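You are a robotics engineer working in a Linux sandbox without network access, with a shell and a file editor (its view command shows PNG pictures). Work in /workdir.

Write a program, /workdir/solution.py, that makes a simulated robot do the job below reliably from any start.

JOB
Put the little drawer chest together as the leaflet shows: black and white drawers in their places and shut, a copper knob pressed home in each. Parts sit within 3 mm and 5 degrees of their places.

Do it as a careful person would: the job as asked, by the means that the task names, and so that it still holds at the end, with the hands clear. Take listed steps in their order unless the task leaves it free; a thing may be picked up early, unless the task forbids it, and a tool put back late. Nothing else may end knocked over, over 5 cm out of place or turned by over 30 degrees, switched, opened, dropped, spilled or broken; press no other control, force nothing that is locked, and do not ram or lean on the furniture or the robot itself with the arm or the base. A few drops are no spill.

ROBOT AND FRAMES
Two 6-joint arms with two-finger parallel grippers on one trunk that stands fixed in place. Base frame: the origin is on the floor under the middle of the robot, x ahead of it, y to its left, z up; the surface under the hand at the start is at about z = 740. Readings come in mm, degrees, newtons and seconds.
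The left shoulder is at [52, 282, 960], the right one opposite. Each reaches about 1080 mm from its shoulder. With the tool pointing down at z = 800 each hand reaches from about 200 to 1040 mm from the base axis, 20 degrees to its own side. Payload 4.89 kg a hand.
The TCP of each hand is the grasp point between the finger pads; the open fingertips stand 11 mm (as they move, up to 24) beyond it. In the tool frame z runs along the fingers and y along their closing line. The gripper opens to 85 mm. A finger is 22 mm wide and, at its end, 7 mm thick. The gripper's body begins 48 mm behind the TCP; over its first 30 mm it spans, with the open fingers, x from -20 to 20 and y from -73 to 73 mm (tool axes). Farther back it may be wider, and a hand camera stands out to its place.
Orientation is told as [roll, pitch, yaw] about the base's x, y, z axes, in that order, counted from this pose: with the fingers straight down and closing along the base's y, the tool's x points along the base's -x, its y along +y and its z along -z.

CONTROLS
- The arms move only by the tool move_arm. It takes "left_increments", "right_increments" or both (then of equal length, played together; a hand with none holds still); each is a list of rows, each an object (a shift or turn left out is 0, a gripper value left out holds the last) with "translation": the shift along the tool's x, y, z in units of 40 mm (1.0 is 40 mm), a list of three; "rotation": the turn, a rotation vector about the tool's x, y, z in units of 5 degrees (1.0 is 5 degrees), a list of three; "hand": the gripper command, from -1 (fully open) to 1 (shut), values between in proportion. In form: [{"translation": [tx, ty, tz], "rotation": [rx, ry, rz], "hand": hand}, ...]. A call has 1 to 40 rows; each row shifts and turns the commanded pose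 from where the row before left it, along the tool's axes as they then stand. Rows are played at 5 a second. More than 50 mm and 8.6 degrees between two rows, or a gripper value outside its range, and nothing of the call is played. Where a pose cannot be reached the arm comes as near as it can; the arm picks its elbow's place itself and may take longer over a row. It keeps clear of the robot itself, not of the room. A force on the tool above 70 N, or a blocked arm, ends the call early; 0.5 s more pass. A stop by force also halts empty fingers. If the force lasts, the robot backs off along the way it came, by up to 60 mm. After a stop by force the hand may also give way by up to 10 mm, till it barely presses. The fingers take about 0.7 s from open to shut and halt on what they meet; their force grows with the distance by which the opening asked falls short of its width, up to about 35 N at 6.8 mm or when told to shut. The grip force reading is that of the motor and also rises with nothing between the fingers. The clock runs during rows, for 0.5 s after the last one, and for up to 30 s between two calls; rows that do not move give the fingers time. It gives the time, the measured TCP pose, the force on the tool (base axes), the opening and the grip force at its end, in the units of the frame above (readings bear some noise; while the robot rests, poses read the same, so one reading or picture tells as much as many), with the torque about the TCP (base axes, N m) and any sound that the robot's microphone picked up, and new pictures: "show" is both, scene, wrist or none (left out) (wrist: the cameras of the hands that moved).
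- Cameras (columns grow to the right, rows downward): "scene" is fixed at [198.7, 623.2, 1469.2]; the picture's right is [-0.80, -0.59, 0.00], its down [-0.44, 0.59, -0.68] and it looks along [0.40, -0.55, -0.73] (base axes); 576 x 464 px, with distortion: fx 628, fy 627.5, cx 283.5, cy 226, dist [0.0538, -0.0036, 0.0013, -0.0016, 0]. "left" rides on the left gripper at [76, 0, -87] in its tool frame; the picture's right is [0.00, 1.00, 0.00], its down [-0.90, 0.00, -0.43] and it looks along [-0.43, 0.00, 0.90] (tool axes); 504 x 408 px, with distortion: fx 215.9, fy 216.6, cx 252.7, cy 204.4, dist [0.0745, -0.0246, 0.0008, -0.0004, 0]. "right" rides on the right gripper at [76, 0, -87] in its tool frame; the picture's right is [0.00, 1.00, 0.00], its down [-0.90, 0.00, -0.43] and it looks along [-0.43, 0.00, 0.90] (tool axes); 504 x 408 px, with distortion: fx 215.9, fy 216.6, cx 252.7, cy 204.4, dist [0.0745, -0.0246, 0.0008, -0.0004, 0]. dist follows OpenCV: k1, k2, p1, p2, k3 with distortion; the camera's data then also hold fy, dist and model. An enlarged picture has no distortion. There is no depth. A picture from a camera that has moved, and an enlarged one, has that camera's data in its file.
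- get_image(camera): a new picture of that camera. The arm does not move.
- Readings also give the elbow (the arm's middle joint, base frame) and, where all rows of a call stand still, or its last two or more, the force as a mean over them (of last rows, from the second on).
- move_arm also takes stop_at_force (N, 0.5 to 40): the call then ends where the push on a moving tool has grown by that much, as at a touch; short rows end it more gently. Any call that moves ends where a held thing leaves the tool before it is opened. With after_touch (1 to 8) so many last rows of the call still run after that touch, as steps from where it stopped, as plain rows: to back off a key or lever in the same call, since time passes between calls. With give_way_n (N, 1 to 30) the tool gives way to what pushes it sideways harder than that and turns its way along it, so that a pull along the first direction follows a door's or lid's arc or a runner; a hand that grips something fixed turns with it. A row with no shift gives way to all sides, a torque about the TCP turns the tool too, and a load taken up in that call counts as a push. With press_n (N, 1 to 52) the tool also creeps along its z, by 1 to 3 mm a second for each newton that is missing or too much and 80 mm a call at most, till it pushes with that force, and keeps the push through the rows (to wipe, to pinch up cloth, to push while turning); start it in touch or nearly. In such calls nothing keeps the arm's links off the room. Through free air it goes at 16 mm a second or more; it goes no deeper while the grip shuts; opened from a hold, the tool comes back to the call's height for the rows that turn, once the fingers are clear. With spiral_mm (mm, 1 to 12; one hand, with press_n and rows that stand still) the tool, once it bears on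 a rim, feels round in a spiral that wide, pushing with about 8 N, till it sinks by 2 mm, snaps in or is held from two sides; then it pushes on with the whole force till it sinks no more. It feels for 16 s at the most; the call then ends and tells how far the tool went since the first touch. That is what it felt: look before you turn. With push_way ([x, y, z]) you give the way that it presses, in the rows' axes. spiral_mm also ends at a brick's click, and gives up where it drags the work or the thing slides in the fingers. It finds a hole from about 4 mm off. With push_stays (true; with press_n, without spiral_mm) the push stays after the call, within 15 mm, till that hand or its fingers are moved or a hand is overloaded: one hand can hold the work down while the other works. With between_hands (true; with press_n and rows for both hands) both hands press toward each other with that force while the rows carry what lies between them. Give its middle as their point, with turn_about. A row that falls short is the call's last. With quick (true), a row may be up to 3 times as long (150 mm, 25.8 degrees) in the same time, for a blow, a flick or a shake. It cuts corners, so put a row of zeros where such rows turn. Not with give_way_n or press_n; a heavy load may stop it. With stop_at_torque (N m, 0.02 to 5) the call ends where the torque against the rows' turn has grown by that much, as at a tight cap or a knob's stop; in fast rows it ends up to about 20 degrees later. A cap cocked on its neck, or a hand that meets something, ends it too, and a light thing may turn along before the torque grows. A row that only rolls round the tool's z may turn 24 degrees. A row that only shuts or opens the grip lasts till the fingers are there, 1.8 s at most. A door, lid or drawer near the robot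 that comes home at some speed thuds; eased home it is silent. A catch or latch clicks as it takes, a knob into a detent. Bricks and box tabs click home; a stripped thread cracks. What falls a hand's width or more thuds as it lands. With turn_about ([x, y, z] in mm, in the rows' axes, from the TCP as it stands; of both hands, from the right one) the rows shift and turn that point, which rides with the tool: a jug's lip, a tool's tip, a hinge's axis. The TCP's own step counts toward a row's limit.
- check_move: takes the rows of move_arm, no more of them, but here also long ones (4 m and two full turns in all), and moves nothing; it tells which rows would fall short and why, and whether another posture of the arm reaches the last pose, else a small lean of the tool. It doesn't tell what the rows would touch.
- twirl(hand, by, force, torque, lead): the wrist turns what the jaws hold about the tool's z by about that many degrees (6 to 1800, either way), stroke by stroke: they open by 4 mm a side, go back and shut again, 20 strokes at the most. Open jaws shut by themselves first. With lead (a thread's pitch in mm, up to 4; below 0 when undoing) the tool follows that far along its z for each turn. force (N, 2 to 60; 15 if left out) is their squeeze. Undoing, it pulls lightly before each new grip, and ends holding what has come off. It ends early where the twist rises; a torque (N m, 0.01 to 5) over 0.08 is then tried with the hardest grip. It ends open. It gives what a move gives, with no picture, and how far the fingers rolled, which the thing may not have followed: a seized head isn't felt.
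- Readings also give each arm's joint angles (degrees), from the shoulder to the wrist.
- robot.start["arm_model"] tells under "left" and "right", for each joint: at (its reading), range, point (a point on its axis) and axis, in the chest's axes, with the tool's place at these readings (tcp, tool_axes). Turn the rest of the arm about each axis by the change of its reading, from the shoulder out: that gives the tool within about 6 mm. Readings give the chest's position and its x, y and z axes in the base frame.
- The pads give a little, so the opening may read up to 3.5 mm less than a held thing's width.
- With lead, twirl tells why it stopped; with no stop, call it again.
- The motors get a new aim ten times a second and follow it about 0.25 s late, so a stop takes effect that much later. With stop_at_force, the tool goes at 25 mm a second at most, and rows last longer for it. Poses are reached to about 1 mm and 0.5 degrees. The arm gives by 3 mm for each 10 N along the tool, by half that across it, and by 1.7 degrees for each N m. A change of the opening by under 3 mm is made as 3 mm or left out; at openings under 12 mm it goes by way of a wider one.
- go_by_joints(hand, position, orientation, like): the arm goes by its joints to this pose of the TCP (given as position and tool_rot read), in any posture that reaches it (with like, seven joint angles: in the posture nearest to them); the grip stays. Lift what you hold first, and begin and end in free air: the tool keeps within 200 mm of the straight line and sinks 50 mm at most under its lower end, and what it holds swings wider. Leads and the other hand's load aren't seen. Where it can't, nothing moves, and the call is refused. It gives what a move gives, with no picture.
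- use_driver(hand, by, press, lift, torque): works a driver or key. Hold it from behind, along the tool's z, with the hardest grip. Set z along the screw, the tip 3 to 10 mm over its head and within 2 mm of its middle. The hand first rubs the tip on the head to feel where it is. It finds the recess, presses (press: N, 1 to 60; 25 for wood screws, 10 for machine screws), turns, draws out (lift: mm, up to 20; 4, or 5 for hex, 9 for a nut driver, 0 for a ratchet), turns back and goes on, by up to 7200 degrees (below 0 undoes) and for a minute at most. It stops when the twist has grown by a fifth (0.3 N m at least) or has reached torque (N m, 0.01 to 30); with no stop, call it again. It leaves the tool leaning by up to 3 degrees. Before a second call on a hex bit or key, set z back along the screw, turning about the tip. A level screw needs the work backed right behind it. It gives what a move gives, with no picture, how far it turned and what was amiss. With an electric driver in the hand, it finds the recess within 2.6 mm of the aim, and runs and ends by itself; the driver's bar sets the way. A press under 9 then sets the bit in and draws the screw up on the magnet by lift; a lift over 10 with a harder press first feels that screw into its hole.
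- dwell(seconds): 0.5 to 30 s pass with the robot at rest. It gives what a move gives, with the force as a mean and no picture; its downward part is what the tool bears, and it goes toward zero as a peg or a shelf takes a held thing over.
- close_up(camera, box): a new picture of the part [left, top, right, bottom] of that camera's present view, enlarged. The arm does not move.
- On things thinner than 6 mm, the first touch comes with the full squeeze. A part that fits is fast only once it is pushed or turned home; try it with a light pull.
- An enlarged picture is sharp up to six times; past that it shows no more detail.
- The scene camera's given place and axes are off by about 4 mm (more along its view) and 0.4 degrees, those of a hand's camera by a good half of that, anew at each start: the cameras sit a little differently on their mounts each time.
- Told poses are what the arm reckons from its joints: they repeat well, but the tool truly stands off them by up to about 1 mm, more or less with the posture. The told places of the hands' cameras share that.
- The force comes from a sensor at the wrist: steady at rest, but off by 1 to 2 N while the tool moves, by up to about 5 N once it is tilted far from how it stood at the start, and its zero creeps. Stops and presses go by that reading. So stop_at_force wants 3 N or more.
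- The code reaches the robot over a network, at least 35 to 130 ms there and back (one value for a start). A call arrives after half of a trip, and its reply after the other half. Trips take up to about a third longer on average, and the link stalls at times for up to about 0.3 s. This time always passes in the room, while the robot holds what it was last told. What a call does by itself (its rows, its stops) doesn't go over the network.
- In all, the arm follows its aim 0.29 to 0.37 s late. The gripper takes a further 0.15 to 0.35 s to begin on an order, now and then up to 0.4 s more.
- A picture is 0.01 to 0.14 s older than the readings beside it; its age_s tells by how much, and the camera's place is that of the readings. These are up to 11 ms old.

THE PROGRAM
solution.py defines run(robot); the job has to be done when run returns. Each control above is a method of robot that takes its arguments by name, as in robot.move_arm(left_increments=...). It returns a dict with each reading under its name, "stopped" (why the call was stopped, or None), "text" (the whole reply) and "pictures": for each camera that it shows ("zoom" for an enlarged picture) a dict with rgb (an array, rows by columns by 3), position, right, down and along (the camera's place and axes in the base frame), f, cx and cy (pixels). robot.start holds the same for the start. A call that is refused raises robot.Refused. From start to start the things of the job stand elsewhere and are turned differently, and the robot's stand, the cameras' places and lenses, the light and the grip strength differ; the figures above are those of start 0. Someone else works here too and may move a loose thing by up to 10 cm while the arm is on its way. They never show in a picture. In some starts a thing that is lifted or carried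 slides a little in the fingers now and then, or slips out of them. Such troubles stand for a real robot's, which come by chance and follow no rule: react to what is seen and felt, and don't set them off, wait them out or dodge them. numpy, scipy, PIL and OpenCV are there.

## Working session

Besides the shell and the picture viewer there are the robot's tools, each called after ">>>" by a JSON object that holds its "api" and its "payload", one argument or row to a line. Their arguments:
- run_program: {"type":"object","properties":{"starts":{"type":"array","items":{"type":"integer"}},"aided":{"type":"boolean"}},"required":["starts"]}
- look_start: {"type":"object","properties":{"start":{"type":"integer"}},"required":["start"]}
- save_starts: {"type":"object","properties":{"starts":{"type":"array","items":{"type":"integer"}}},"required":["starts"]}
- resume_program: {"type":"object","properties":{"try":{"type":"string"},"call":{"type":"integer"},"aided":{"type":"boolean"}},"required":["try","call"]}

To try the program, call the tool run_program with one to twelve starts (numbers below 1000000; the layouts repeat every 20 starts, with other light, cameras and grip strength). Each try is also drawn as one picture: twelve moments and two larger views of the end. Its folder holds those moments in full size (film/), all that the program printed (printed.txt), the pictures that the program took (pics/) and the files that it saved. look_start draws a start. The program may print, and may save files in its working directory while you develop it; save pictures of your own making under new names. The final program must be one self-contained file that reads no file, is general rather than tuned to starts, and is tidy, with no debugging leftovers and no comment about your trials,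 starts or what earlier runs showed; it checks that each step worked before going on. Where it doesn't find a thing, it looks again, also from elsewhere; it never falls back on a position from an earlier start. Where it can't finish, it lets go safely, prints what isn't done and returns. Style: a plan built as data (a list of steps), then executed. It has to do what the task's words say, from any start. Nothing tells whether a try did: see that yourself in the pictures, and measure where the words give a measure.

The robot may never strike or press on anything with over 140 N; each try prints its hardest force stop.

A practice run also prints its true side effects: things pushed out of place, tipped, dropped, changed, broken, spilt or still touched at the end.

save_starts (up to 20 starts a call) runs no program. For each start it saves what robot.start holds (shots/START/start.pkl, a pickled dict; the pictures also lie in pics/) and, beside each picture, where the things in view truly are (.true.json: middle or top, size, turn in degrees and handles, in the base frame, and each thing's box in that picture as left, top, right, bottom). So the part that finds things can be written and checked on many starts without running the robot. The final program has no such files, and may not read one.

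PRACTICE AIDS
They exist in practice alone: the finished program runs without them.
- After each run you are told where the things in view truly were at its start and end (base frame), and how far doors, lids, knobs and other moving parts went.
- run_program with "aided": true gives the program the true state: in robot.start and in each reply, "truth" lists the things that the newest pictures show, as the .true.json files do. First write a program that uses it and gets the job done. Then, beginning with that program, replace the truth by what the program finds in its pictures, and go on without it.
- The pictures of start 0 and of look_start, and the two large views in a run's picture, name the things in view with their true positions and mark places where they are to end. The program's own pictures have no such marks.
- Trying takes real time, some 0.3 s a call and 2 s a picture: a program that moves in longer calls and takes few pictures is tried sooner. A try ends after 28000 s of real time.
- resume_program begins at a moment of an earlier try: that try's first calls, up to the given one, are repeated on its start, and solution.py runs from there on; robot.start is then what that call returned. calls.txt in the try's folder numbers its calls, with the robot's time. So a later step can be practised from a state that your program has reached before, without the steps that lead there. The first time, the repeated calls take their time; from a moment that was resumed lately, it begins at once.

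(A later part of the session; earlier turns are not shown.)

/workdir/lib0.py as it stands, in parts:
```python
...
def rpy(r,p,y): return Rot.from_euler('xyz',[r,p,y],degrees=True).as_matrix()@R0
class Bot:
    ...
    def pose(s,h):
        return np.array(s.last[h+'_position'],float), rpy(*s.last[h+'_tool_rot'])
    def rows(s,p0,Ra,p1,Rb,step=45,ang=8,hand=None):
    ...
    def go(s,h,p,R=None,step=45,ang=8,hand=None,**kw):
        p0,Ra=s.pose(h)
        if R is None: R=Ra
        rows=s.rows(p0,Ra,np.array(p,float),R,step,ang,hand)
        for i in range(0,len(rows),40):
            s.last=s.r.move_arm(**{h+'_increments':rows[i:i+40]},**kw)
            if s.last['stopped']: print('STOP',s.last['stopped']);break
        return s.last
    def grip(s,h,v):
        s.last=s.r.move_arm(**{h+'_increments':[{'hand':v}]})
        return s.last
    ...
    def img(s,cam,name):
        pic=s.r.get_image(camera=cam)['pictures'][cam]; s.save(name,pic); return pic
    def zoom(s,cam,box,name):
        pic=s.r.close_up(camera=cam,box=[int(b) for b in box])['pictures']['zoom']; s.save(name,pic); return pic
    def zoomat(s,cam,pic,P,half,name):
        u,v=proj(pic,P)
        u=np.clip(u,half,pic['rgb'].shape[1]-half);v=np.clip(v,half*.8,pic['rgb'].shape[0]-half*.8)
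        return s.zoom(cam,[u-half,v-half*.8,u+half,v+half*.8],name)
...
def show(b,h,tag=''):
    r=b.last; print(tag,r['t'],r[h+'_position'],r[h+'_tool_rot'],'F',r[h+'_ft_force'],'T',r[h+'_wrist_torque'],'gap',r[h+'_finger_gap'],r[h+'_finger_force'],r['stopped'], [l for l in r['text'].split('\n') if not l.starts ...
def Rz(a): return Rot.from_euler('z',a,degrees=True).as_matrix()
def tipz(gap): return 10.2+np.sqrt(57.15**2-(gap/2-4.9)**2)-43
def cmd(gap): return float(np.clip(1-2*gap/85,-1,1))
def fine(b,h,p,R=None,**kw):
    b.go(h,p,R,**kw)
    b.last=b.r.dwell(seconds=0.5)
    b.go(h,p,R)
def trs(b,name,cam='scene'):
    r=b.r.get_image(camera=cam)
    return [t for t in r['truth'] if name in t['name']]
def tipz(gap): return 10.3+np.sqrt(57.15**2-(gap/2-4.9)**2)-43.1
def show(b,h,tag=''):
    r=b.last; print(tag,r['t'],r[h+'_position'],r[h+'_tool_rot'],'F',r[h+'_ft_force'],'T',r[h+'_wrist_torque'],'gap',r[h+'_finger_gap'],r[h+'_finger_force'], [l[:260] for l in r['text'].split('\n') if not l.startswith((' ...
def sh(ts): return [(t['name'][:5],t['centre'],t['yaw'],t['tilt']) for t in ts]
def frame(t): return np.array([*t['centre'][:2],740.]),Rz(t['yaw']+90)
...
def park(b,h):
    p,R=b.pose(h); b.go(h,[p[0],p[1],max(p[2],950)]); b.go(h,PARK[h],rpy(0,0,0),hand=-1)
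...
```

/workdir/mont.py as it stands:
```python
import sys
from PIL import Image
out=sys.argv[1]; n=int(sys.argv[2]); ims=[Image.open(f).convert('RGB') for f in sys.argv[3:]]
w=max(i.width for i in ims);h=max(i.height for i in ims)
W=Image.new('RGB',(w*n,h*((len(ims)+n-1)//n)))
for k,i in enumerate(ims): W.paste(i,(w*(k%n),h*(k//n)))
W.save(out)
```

View /workdir/v/m.png

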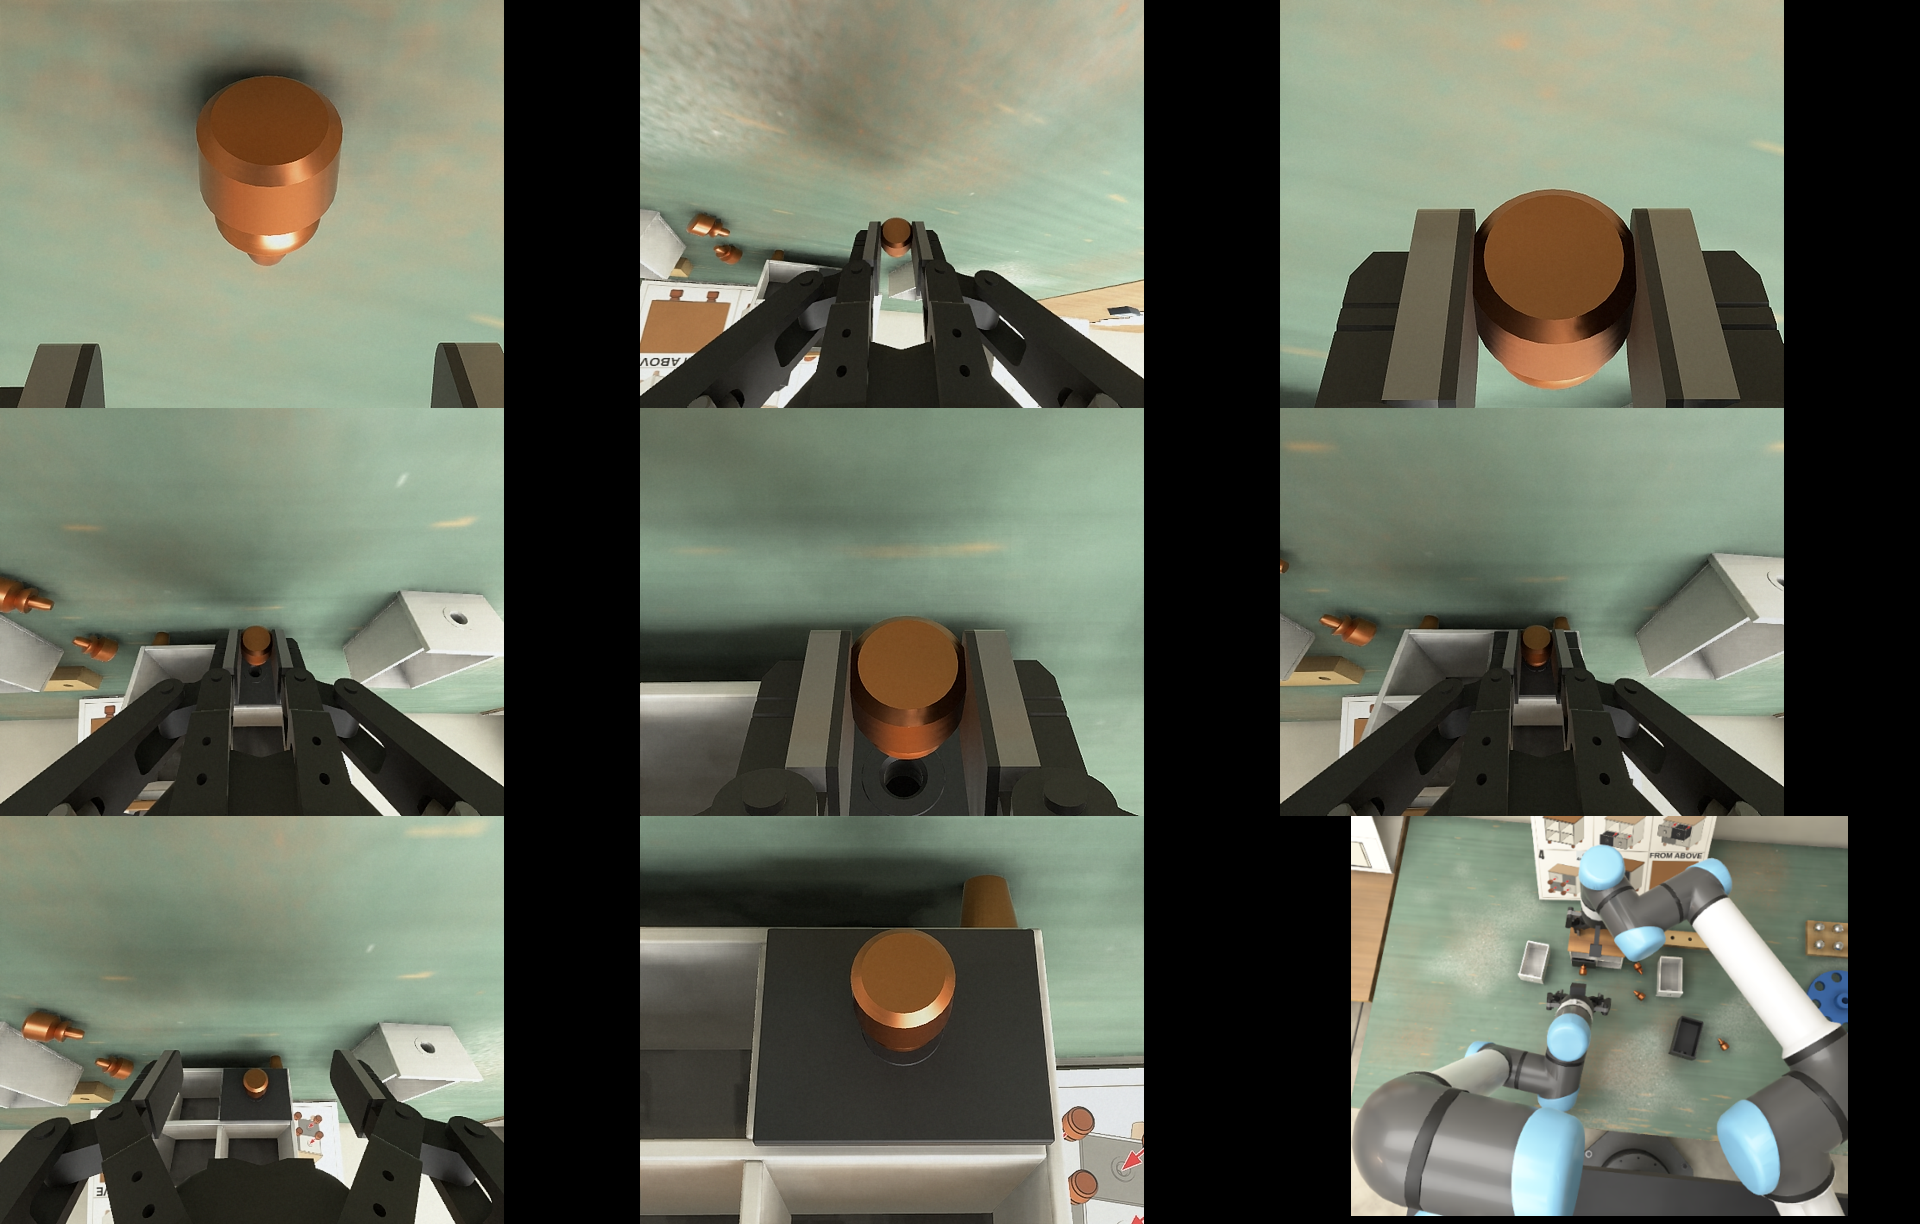

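```bash
cd /workdir; sed -n 84,104p runs/007_start17/calls.txt | tr '\n' ';'; head -3 runs/007_start17/calls.txt; wc -l runs/007_start17/calls.txt;  cat lib0.py > solution.py; cat >> solution.py <<'E'
def run(robot):
    b=Bot(robot)
    h='left';g='right'
    Rg=rpy(0,-30,0)
    show(b,h,'start')
    def rel():
        T=trs(b,'')
        print('   ',sh([t for t in T if t['name']=='chest frame' or (abs(t['centre'][1]-237)<15 and t['centre'][0]>560)]))
    rel()
    way=list(Rg.T@[1,0,0])
    for f in (15,25,32,40,46,52):
        b.last=robot.move_arm(left_increments=[{}]*8,press_n=f,push_way=way); show(b,h,f'press {f}'); print('      holder',b.last['right_position'],b.last['right_ft_force'])
        rel()
    b.zoom(h,[182,160,322,273],'a1')
    b.grip(h,cmd(36)); show(b,h,'open'); rel()
    p,R=b.pose(h); b.go(h,p+[-70,0,0]); show(b,h); rel()
    p=b.img('scene','s'); b.zoomat('scene',p,[640,237,780],48,'a2')
    b.go(h,[580,237,900],rpy(0,-10,0),hand=-1);  p=b.img(h,'a3'); b.zoomat(h,p,[635,237,780],42,'a4')
E
```

```text
84 102.4 s move_arm;85 103.7 s move_arm;86 105.0 s move_arm;87 106.3 s move_arm;88 107.7 s move_arm;89 109.0 s move_arm;90 110.4 s move_arm;91 111.7 s move_arm;92 113.0 s move_arm;93 114.3 s move_arm;94 115.7 s move_arm;95 117.0 s move_arm;96 118.3 s move_arm;97 118.5 s get_image;98 121.0 s move_arm;99 122.3 s move_arm;100 123.5 s move_arm;101 125.2 s move_arm;102 125.3 s get_image;103 125.5 s close_up;104 125.7 s get_image;1 2.3 s move_arm
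2 3.3 s move_arm
3 4.2 s move_arm
104 runs/007_start17/calls.txt
```

>>> {"api": "resume_program", "payload": {
  "try": "007_start17",
  "call": 87,
  "aided": true
}}

```text
start 17: the program ran to its end; ended at 126 s after 23 calls; force stops 0; side effects: dc case is still touched; picture: runs/008_start17/film.png
truly, at the start (base frame, mm): chest frame middle [674.0, 208.0, 798.0], turned -87.0 degrees; black mini drawer middle [562.0, 486.0, 762.0], turned -123.0 degrees; white mini drawer middle [639.0, 361.0, 762.0], turned -96.0 degrees; white mini drawer middle [632.0, 20.0, 762.0], turned -88.0 degrees; black mini drawer middle [480.0, -29.0, 762.0], turned -101.0 degrees; copper knob middle [582.0, 93.0, 750.0], turned 58.0 degrees; copper knob middle [440.0, 230.0, 750.0], turned 25.0 degrees; copper knob middle [476.0, -121.0, 750.0], turned 40.0 degrees; copper knob middle [649.0, 97.0, 750.0], turned -147.0 degrees
truly, at the end (base frame, mm): chest frame middle [722.0, 182.0, 799.0], turned -127.0 degrees; black mini drawer middle [737.0, 209.0, 783.0], turned -127.0 degrees; white mini drawer middle [639.0, 361.0, 762.0], turned -96.0 degrees; white mini drawer middle [632.0, 20.0, 762.0], turned -88.0 degrees; black mini drawer middle [480.0, -29.0, 762.0], turned -101.0 degrees; copper knob middle [582.0, 93.0, 750.0], turned 58.0 degrees; copper knob middle [698.0, 249.0, 750.0], turned -73.0 degrees; copper knob middle [476.0, -121.0, 750.0], turned 40.0 degrees; copper knob middle [649.0, 97.0, 750.0], turned -147.0 degrees; drawer chest leaflet middle [931.0, 173.0, 873.0], turned -86.0 degrees; knob block middle [740.0, -50.0, 748.0], turned -90.0 degrees
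start 106.3 [603.2, 237.3, 797.9] [0.6, -30.1, -0.5] F [-5.1, 0.5, 1.2] T [-0.01, 0.14, -0.03] gap 20.0 37.0 []
    [('chest', [686.0, 206.0, 798.0], -90.0, 0), ('black', [681.0, 237.0, 782.0], -90.0, 90)]
press 15 109.0 [606.9, 237.3, 797.8] [0.6, -29.7, -0.5] F [-12.8, 0.3, 2.4] T [0.05, 0.27, 0.0] gap 20.0 36.8 []
      holder [687.4, 206.7, 867.4] [-0.6, -1.2, 44.0]
    [('chest', [687.0, 206.0, 798.0], -91.0, 0), ('black', [683.0, 237.0, 782.0], -91.0, 90)]
press 25 111.5 [612.4, 237.4, 797.7] [0.4, -29.2, -0.1] F [-22.9, 2.6, 4.3] T [0.1, 0.34, 0.07] gap 20.0 37.1 []
      holder [691.1, 205.3, 867.4] [9.8, -1.1, 44.0]
    [('chest', [691.0, 206.0, 798.0], -91.0, 0), ('black', [687.0, 237.0, 782.0], -91.0, 90)]
press 32 114.0 [620.8, 238.0, 797.7] [0.5, -29.0, -0.3] F [-23.5, 3.4, 2.7] T [0.12, 0.46, 0.0] gap 20.0 36.9 []
      holder [692.7, 203.9, 866.6] [12.3, -4.2, 42.8]
    [('chest', [696.0, 204.0, 798.0], -95.0, 0), ('black', [694.0, 235.0, 782.0], -95.0, 90)]
press 40 116.5 [638.4, 239.2, 797.2] [0.9, -29.0, -0.5] F [-22.2, 8.8, 2.1] T [0.25, 0.48, -0.05] gap 20.3 36.8 []
      holder [693.9, 201.3, 866.2] [15.5, -10.3, 44.0]
    [('chest', [705.0, 197.0, 798.0], -105.0, 0), ('black', [709.0, 227.0, 782.0], -104.0, 90)]
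press 46 119.0 [667.0, 239.8, 796.1] [0.0, -31.2, -0.5] F [-22.7, 12.1, -3.3] T [-1.12, -2.77, -0.98] gap 20.0 36.4 []
      holder [693.7, 201.9, 865.6] [19.7, -12.8, 43.7]
    [('chest', [723.0, 183.0, 798.0], -124.0, 0)]
press 52 120.0 [669.2, 239.8, 796.1] [-1.4, -32.3, -0.3] F [-2.6, 3.5, -1.7] T [-0.24, -0.18, -0.19] gap 20.0 36.8 ['stopped in row 1 (right hand): the held thing left the tool; the commanded pose is now the measured one']
      holder [691.6, 201.3, 864.1] [11.5, -9.7, 44.1]
    [('chest', [723.0, 181.0, 799.0], -127.0, 1)]
open 121.6 [669.1, 240.3, 795.9] [-1.2, -32.1, -0.4] F [-3.4, 4.8, -1.7] T [-0.29, -0.16, -0.24] gap 36.8 0.0 []
    [('chest', [723.0, 181.0, 798.0], -127.0, 1), ('coppe', [698.0, 249.0, 750.0], -73.0, 90)]
 122.9 [599.8, 238.4, 797.8] [-0.7, -31.8, -0.4] F [0.5, -0.4, 0.5] T [0.09, 0.11, 0.02] gap 36.5 0.1 []
    [('chest', [722.0, 182.0, 799.0], -127.0, 1), ('coppe', [698.0, 249.0, 750.0], -73.0, 90)]
```

```bash
cd /workdir; D=$(ls -d runs/* | tail -1); cut -c1-330 $D/printed.txt | head -18; cd $D; python ../../mont.py ../../v/m.png 3 a[124].png
```

```text
start 106.3 [603.2, 237.3, 797.9] [0.6, -30.1, -0.5] F [-5.1, 0.5, 1.2] T [-0.01, 0.14, -0.03] gap 20.0 37.0 []
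    [('chest', [686.0, 206.0, 798.0], -90.0, 0), ('black', [681.0, 237.0, 782.0], -90.0, 90)]
press 15 109.0 [606.9, 237.3, 797.8] [0.6, -29.7, -0.5] F [-12.8, 0.3, 2.4] T [0.05, 0.27, 0.0] gap 20.0 36.8 []
      holder [687.4, 206.7, 867.4] [-0.6, -1.2, 44.0]
    [('chest', [687.0, 206.0, 798.0], -91.0, 0), ('black', [683.0, 237.0, 782.0], -91.0, 90)]
press 25 111.5 [612.4, 237.4, 797.7] [0.4, -29.2, -0.1] F [-22.9, 2.6, 4.3] T [0.1, 0.34, 0.07] gap 20.0 37.1 []
      holder [691.1, 205.3, 867.4] [9.8, -1.1, 44.0]
    [('chest', [691.0, 206.0, 798.0], -91.0, 0), ('black', [687.0, 237.0, 782.0], -91.0, 90)]
press 32 114.0 [620.8, 238.0, 797.7] [0.5, -29.0, -0.3] F [-23.5, 3.4, 2.7] T [0.12, 0.46, 0.0] gap 20.0 36.9 []
      holder [692.7, 203.9, 866.6] [12.3, -4.2, 42.8]
    [('chest', [696.0, 204.0, 798.0], -95.0, 0), ('black', [694.0, 235.0, 782.0], -95.0, 90)]
press 40 116.5 [638.4, 239.2, 797.2] [0.9, -29.0, -0.5] F [-22.2, 8.8, 2.1] T [0.25, 0.48, -0.05] gap 20.3 36.8 []
      holder [693.9, 201.3, 866.2] [15.5, -10.3, 44.0]
    [('chest', [705.0, 197.0, 798.0], -105.0, 0), ('black', [709.0, 227.0, 782.0], -104.0, 90)]
press 46 119.0 [667.0, 239.8, 796.1] [0.0, -31.2, -0.5] F [-22.7, 12.1, -3.3] T [-1.12, -2.77, -0.98] gap 20.0 36.4 []
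      holder [693.7, 201.9, 865.6] [19.7, -12.8, 43.7]
    [('chest', [723.0, 183.0, 798.0], -124.0, 0)]
press 52 120.0 [669.2, 239.8, 796.1] [-1.4, -32.3, -0.3] F [-2.6, 3.5, -1.7] T [-0.24, -0.18, -0.19] gap 20.0 36.8 ['stopped in row 1 (right hand): the held thing left the tool; the commanded pose is now the measured one']
```

View /workdir/v/m.png

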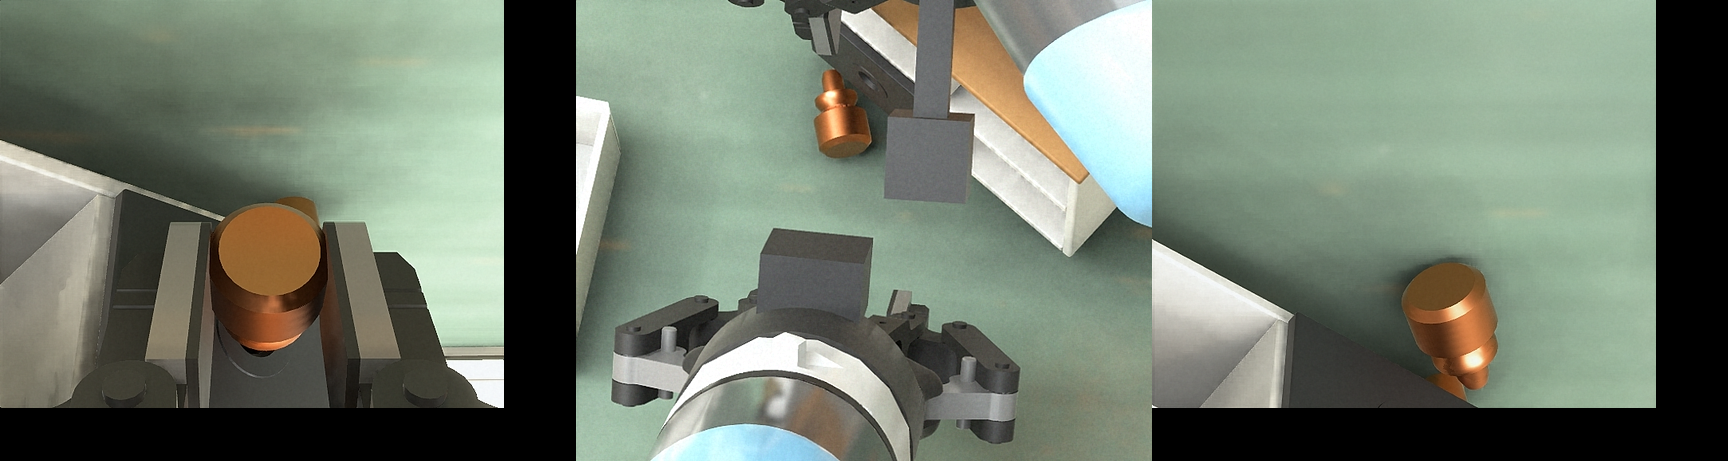

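```bash
cd /workdir; cat lib0.py > solution.py; cat >> solution.py <<'E'
def run(robot):
    b=Bot(robot)
    T=robot.start['truth']
    C,RC=frame([t for t in T if t['name']=='chest frame'][0])
    h='right';g='left'
    park(b,g)
    for hh in (g,h):
        b.img(hh,'f'+hh); b.zoom(hh,[130,215,230,296],'f0'+hh); b.zoom(hh,[275,215,375,296],'f1'+hh)
    d=[t for t in T if t['name'].startswith('white') and t['centre'][1]<0][0]
    D,RD=frame(d)
    Rg=rpy(0,-25,0); tcp=np.array([-13,0,14.])-Rg[:,2]*tipz(55)
    for k,(a,pit) in enumerate([(0,0),(60,-20),(-60,-20),(100,-40),(0,-25)]):
        R=RD@rpy(0,pit,a); b.go(h,D+[0,0,22]-R[:,2]*95,R); b.last=robot.dwell(seconds=.5)
        p=b.img(h,f'd{k}'); b.zoomat(h,p,D+[0,0,22],85,f'dz{k}')
    fine(b,h,D+RD@tcp,RD@Rg,stop_at_force=10); b.grip(h,1); show(b,h,'grip')
    b.go(h,D+RD@tcp+[0,0,40])
    y=-31
    pre=np.array([-45-47-10,y,20.5])
    b.go(h,C+RC@(pre+tcp+[-20,0,20]),RC@Rg)
    fine(b,h,C+RC@(pre+tcp),RC@Rg); show(b,h,'pre')
    b.go(h,C+RC@(pre+tcp+[55,0,0]),step=4,stop_at_force=6); show(b,h,'in')
    b.grip(h,cmd(68))
    p,R=b.pose(h); b.go(h,p+RC@[-70,0,15]); b.grip(h,1)
    Rp=RC@rpy(0,-45,0)
    def push(x): return C+RC@[x,y,50]-Rp@[-11,0,tipz(0)]
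    b.go(h,push(-110),Rp); b.go(h,push(-48),step=5); show(b,h,'push')
    b.go(h,push(-110)); b.go(h,push(-110)+[0,0,160],hand=cmd(40))
    T=trs(b,''); print(sh(T))
    k=[t for t in T if t['name'].startswith('copper') and t['centre'][1]<-100][0]
    K=np.array([*k['centre'][:2],740.]);RK=Rz(k['yaw'])
    Rg=rpy(0,-30,0)
    corner=np.array([3.,0,1.5+11]); tcp=corner-Rg@[-11,0,tipz(20)]
    b.go(h,K+RK@tcp+[0,0,170],RK@Rg)
    b.go(h,K+RK@tcp+[0,0,40],RK@Rg); p=b.img(h,'a0'); b.zoomat(h,p,K+[0,0,10],50,'a1')
    fine(b,h,K+RK@tcp,RK@Rg,step=10); show(b,h,'at'); b.grip(h,1); show(b,h,'grip')
    b.go(h,K+RK@tcp+[0,0,60]); b.zoom(h,[202,180,302,261],'a2')
    T=trs(b,''); print(sh(T))
    C,RC=frame([t for t in T if t['name']=='chest frame'][0])
    hole=C+RC@[-52,y,40]
    at=lambda x: hole+RC@([x-15.5,0,-10]+tcp)
    b.go(h,[500,-120,850],RC@Rg)
    b.go(h,at(-50)+[0,0,30],RC@Rg); fine(b,h,at(-20),RC@Rg); show(b,h,'pre')
    b.zoom(h,[182,160,322,273],'a3')
    Rb=RC@rpy(0,15,0)
    back=lambda x: C+RC@[x,y,40]-Rb@[11,0,tipz(40)-4]
    b.go(g,back(70)+[0,0,170],Rb,hand=cmd(40)); b.go(g,back(62),step=10,stop_at_force=8); fine(b,g,back(52)); show(b,g,'back')
    b.img(g,'a4'); p=b.img('scene','a5')
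    xl=-20
    for x in (-3,0,2,4,6,8,10,12,14,16,18,20,23,26,29,32,35,38,41,44):
        b.last=robot.move_arm(right_increments=b.rows(at(xl),RC@Rg,at(x),RC@Rg,step=2)+[{}]*2); xl=x
        r=b.last; a=RC.T@(r['right_position']-C); bb=RC.T@(r['left_position']-C)
        print(x,np.round(a,1),np.round(bb,1),'span',round(bb[0]-a[0],1),np.round(RC.T@r['right_ft_force'],1),r['right_tool_rot'],r['left_tool_rot'],[l for l in r['text'].split('\n') if not l.startswith(('left','right','chest','t:'))])
        if np.linalg.norm(b.last['right_ft_force'])>50: break
    b.zoom(h,[182,160,322,273],'a6'); print(sh(trs(b,'',h)))
E
```

```text
(no output)
```

>>> {"api": "run_program", "payload": {
  "starts": [19],
  "aided": true
}}

```text
start 19: the program ran to its end; ended at 114 s after 92 calls; force stops 0; side effects: dc case is still touched; dc knob2 is still touched; dc drawer3 is still touched; picture: runs/009_start19/film.png
truly, at the start (base frame, mm): chest frame middle [571.0, 98.0, 798.0], turned -77.0 degrees; black mini drawer middle [547.0, 348.0, 762.0], turned -69.0 degrees; white mini drawer middle [453.0, 224.0, 762.0], turned -95.0 degrees; white mini drawer middle [497.0, -90.0, 762.0], turned -90.0 degrees; black mini drawer middle [568.0, -203.0, 762.0], turned -84.0 degrees; copper knob middle [722.0, -18.0, 750.0], turned 60.0 degrees; copper knob middle [746.0, -151.0, 750.0], turned 67.0 degrees; copper knob middle [469.0, 114.0, 750.0], turned -120.0 degrees; copper knob middle [681.0, 163.0, 750.0], turned -18.0 degrees; knob block middle [690.0, -150.0, 748.0], turned -90.0 degrees; steel ball middle [702.0, -451.0, 762.0], turned 90.0 degrees; drawer chest leaflet middle [889.0, 90.0, 873.0], turned -90.0 degrees; steel ball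 middle [748.0, -451.0, 762.0], turned 90.0 degrees
truly, at the end (base frame, mm): chest frame middle [590.0, 104.0, 799.0], turned -76.0 degrees; black mini drawer middle [547.0, 348.0, 762.0], turned -69.0 degrees; white mini drawer middle [453.0, 224.0, 762.0], turned -95.0 degrees; white mini drawer middle [593.0, 73.0, 783.0], turned -76.0 degrees; black mini drawer middle [568.0, -203.0, 762.0], turned -84.0 degrees; copper knob middle [722.0, -18.0, 750.0], turned 60.0 degrees; copper knob middle [542.0, 60.0, 781.0], turned -103.0 degrees; copper knob middle [469.0, 114.0, 750.0], turned -120.0 degrees; drawer chest leaflet middle [889.0, 90.0, 873.0], turned -90.0 degrees; knob block middle [688.0, -150.0, 748.0], turned -90.0 degrees
14.0] []
2 [-85.4 -30.8  58.2] [ 67.  -30.7  54.5] span 152.3 [-1.   1.1  1.6] [0.3, -29.8, 13.8] [0.0, 14.9, 14.0] []
4 [-83.4 -30.6  58.4] [ 67.1 -30.7  54.6] span 150.4 [-1.7 -0.2  1.1] [0.3, -29.8, 13.8] [0.0, 14.9, 14.1] []
6 [-81.8 -30.6  58.5] [ 67.6 -30.8  54.7] span 149.4 [-3.4  0.7  1.3] [0.3, -29.7, 13.9] [0.0, 14.8, 14.1] []
8 [-80.2 -30.5  58.4] [ 68.3 -31.   54.9] span 148.5 [-5.6 -0.4  1.7] [0.3, -29.6, 13.8] [0.0, 14.7, 14.0] []
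10 [-78.5 -30.6  58.5] [ 68.9 -31.1  54.8] span 147.5 [-6.7 -0.5  1.3] [0.3, -29.6, 13.8] [0.0, 14.6, 14.0] []
12 [-76.7 -30.7  58.6] [ 69.7 -30.9  55. ] span 146.4 [-8.9 -0.2  1.5] [0.3, -29.5, 13.8] [0.0, 14.5, 14.1] []
14 [-75.6 -30.6  58.6] [ 70.2 -30.8  55.1] span 145.8 [-10.8   0.3   1.3] [0.3, -29.4, 13.9] [0.0, 14.4, 14.1] []
16 [-74.1 -30.5  58.5] [ 70.8 -30.7  55.1] span 144.8 [-13.    0.    2.1] [0.3, -29.3, 13.9] [0.0, 14.2, 14.1] []
18 [-71.9 -30.5  58.8] [ 70.3 -30.8  55.2] span 142.2 [-10.6   0.2   1.8] [0.3, -29.4, 13.9] [0.0, 14.3, 14.1] ['heard: snap']
20 [-70.5 -30.5  58.7] [ 70.6 -30.8  55.2] span 141.1 [-12.5   0.7   1.9] [0.3, -29.3, 13.9] [0.1, 14.3, 14.1] []
23 [-68.7 -30.6  58.7] [ 72.2 -30.6  55.2] span 141.0 [-16.1  -0.    2.6] [0.2, -29.2, 13.8] [0.1, 14.0, 14.2] []
26 [-66.8 -30.2  58.7] [ 73.9 -30.5  55.6] span 140.7 [-20.5  -0.4   2.7] [0.2, -29.0, 13.9] [0.0, 13.7, 14.2] []
29 [-65.1 -29.9  58.5] [ 75.6 -30.5  56.2] span 140.6 [-24.3  -0.5   3. ] [0.2, -28.8, 14.0] [0.0, 13.5, 14.1] []
32 [-63.6 -29.9  58.3] [ 77.  -30.   56.7] span 140.6 [-28.1  -0.3   4. ] [0.1, -28.6, 14.0] [0.0, 13.2, 14.2] []
35 [-62.  -29.8  58.4] [ 77.8 -30.3  57.3] span 139.8 [-31.7  -0.6   4.5] [0.1, -28.4, 14.0] [0.0, 13.0, 14.2] []
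38 [-58.8 -29.9  58.1] [ 78.  -30.4  57.4] span 136.7 [-32.   -1.    5.1] [0.0, -28.4, 14.1] [0.0, 13.0, 14.2] []
41 [-57.2 -29.8  58.3] [ 79.5 -30.   57.8] span 136.7 [-36.   -0.7   5.6] [0.1, -28.3, 14.1] [0.0, 12.8, 14.2] []
44 [-55.2 -29.5  58.1] [ 81.1 -29.8  58. ] span 136.3 [-41.   -1.8   5.9] [0.0, -28.2, 14.1] [0.0, 12.5, 14.2] []
[('chest', [590.0, 104.0, 799.0], -76.0, 2), ('black', [547.0, 348.0, 762.0], -69.0, 90), ('white', [453.0, 224.0, 762.0], -95.0, 90), ('white', [593.0, 73.0, 783.0], -76.0, 92), ('black', [568.0, -203.0, 762.0], -84.0, 90), ('coppe', [722.0, -18.0, 750.0], 60.0, 90), ('coppe', [542.0, 60.0, 781.0], -103.0, 92), ('coppe', [469.0, 114.0, 750.0], -120.0, 90), ('drawe', [889.0, 90.0, 873.0], -90.0, 0), ('knob ', [688.0, -150.0, 748.0], -90.0, 0)]
```

```bash
cd /workdir; D=$(ls -d runs/* | tail -1); cut -c1-250 $D/printed.txt | head -22; cd $D; python ../../mont.py ../../v/m.png 4 a[2-6].png f0left.png f1right.png dz3.png
```

```text
grip 34.3 [476.0, -89.3, 771.7] [0.0, -24.9, -0.1] F [-0.4, -0.2, 2.3] T [0.06, -0.11, 0.02] gap 56.4 37.9 []
pre 39.3 [457.8, 39.7, 792.0] [0.1, -25.0, 13.0] F [-0.5, -0.1, 0.8] T [-0.02, -0.05, -0.01] gap 56.4 37.6 []
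in 42.8 [511.6, 52.5, 793.3] [0.1, -24.9, 13.0] F [-0.5, 0.2, 0.7] T [-0.04, -0.05, -0.02] gap 56.4 37.7 []
push 51.4 [507.3, 51.5, 799.8] [0.2, -45.0, 12.9] F [-1.3, -0.4, 1.9] T [0.0, 0.0, 0.0] gap 0.0 30.4 []
[('chest', [574.0, 99.0, 798.0], -76.0, 0), ('black', [547.0, 348.0, 762.0], -69.0, 90), ('white', [453.0, 224.0, 762.0], -95.0, 90), ('white', [577.0, 68.0, 782.0], -76.0, 90), ('black', [568.0, -203.0, 762.0], -84.0, 90), ('coppe', [722.0, -18.0, 7
at 61.3 [739.1, -168.5, 767.9] [0.0, -30.1, 67.1] F [-1.1, 0.5, 0.7] T [0.0, -0.14, -0.11] gap 40.0 0.1 []
grip 62.8 [739.1, -168.6, 767.9] [0.0, -30.1, 66.6] F [-0.9, 0.2, 0.9] T [0.01, -0.12, -0.09] gap 20.0 38.1 []
[('chest', [574.0, 99.0, 798.0], -76.0, 0), ('black', [547.0, 348.0, 762.0], -69.0, 90), ('white', [453.0, 224.0, 762.0], -95.0, 90), ('white', [577.0, 68.0, 782.0], -76.0, 90), ('black', [568.0, -203.0, 762.0], -84.0, 90), ('coppe', [722.0, -18.0, 7
pre 70.7 [478.4, 43.5, 797.5] [-0.2, -30.1, 14.1] F [-0.6, -0.1, 1.2] T [-0.02, -0.05, -0.03] gap 20.0 37.6 []
back 84.0 [646.4, 85.4, 794.5] [0.0, 14.9, 14.0] F [0.0, 0.6, -0.3] T [-0.09, 0.01, 0.03] gap 40.0 0.0 []
-3 [-90.4 -30.7  57.9] [ 67.  -30.7  54.5] span 157.4 [-0.   0.3  0.8] [0.3, -29.8, 13.8] [0.0, 14.9, 14.0] []
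0 [-86.8 -30.4  58. ] [ 67.  -30.7  54.5] span 153.8 [-0.8  0.7  1.1] [0.3, -29.8, 13.8] [0.0, 14.9, 14.0] []
2 [-85.4 -30.8  58.2] [ 67.  -30.7  54.5] span 152.3 [-1.   1.1  1.6] [0.3, -29.8, 13.8] [0.0, 14.9, 14.0] []
4 [-83.4 -30.6  58.4] [ 67.1 -30.7  54.6] span 150.4 [-1.7 -0.2  1.1] [0.3, -29.8, 13.8] [0.0, 14.9, 14.1] []
6 [-81.8 -30.6  58.5] [ 67.6 -30.8  54.7] span 149.4 [-3.4  0.7  1.3] [0.3, -29.7, 13.9] [0.0, 14.8, 14.1] []
8 [-80.2 -30.5  58.4] [ 68.3 -31.   54.9] span 148.5 [-5.6 -0.4  1.7] [0.3, -29.6, 13.8] [0.0, 14.7, 14.0] []
10 [-78.5 -30.6  58.5] [ 68.9 -31.1  54.8] span 147.5 [-6.7 -0.5  1.3] [0.3, -29.6, 13.8] [0.0, 14.6, 14.0] []
12 [-76.7 -30.7  58.6] [ 69.7 -30.9  55. ] span 146.4 [-8.9 -0.2  1.5] [0.3, -29.5, 13.8] [0.0, 14.5, 14.1] []
14 [-75.6 -30.6  58.6] [ 70.2 -30.8  55.1] span 145.8 [-10.8   0.3   1.3] [0.3, -29.4, 13.9] [0.0, 14.4, 14.1] []
16 [-74.1 -30.5  58.5] [ 70.8 -30.7  55.1] span 144.8 [-13.    0.    2.1] [0.3, -29.3, 13.9] [0.0, 14.2, 14.1] []
18 [-71.9 -30.5  58.8] [ 70.3 -30.8  55.2] span 142.2 [-10.6   0.2   1.8] [0.3, -29.4, 13.9] [0.0, 14.3, 14.1] ['heard: snap']
20 [-70.5 -30.5  58.7] [ 70.6 -30.8  55.2] span 141.1 [-12.5   0.7   1.9] [0.3, -29.3, 13.9] [0.1, 14.3, 14.1] []
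```

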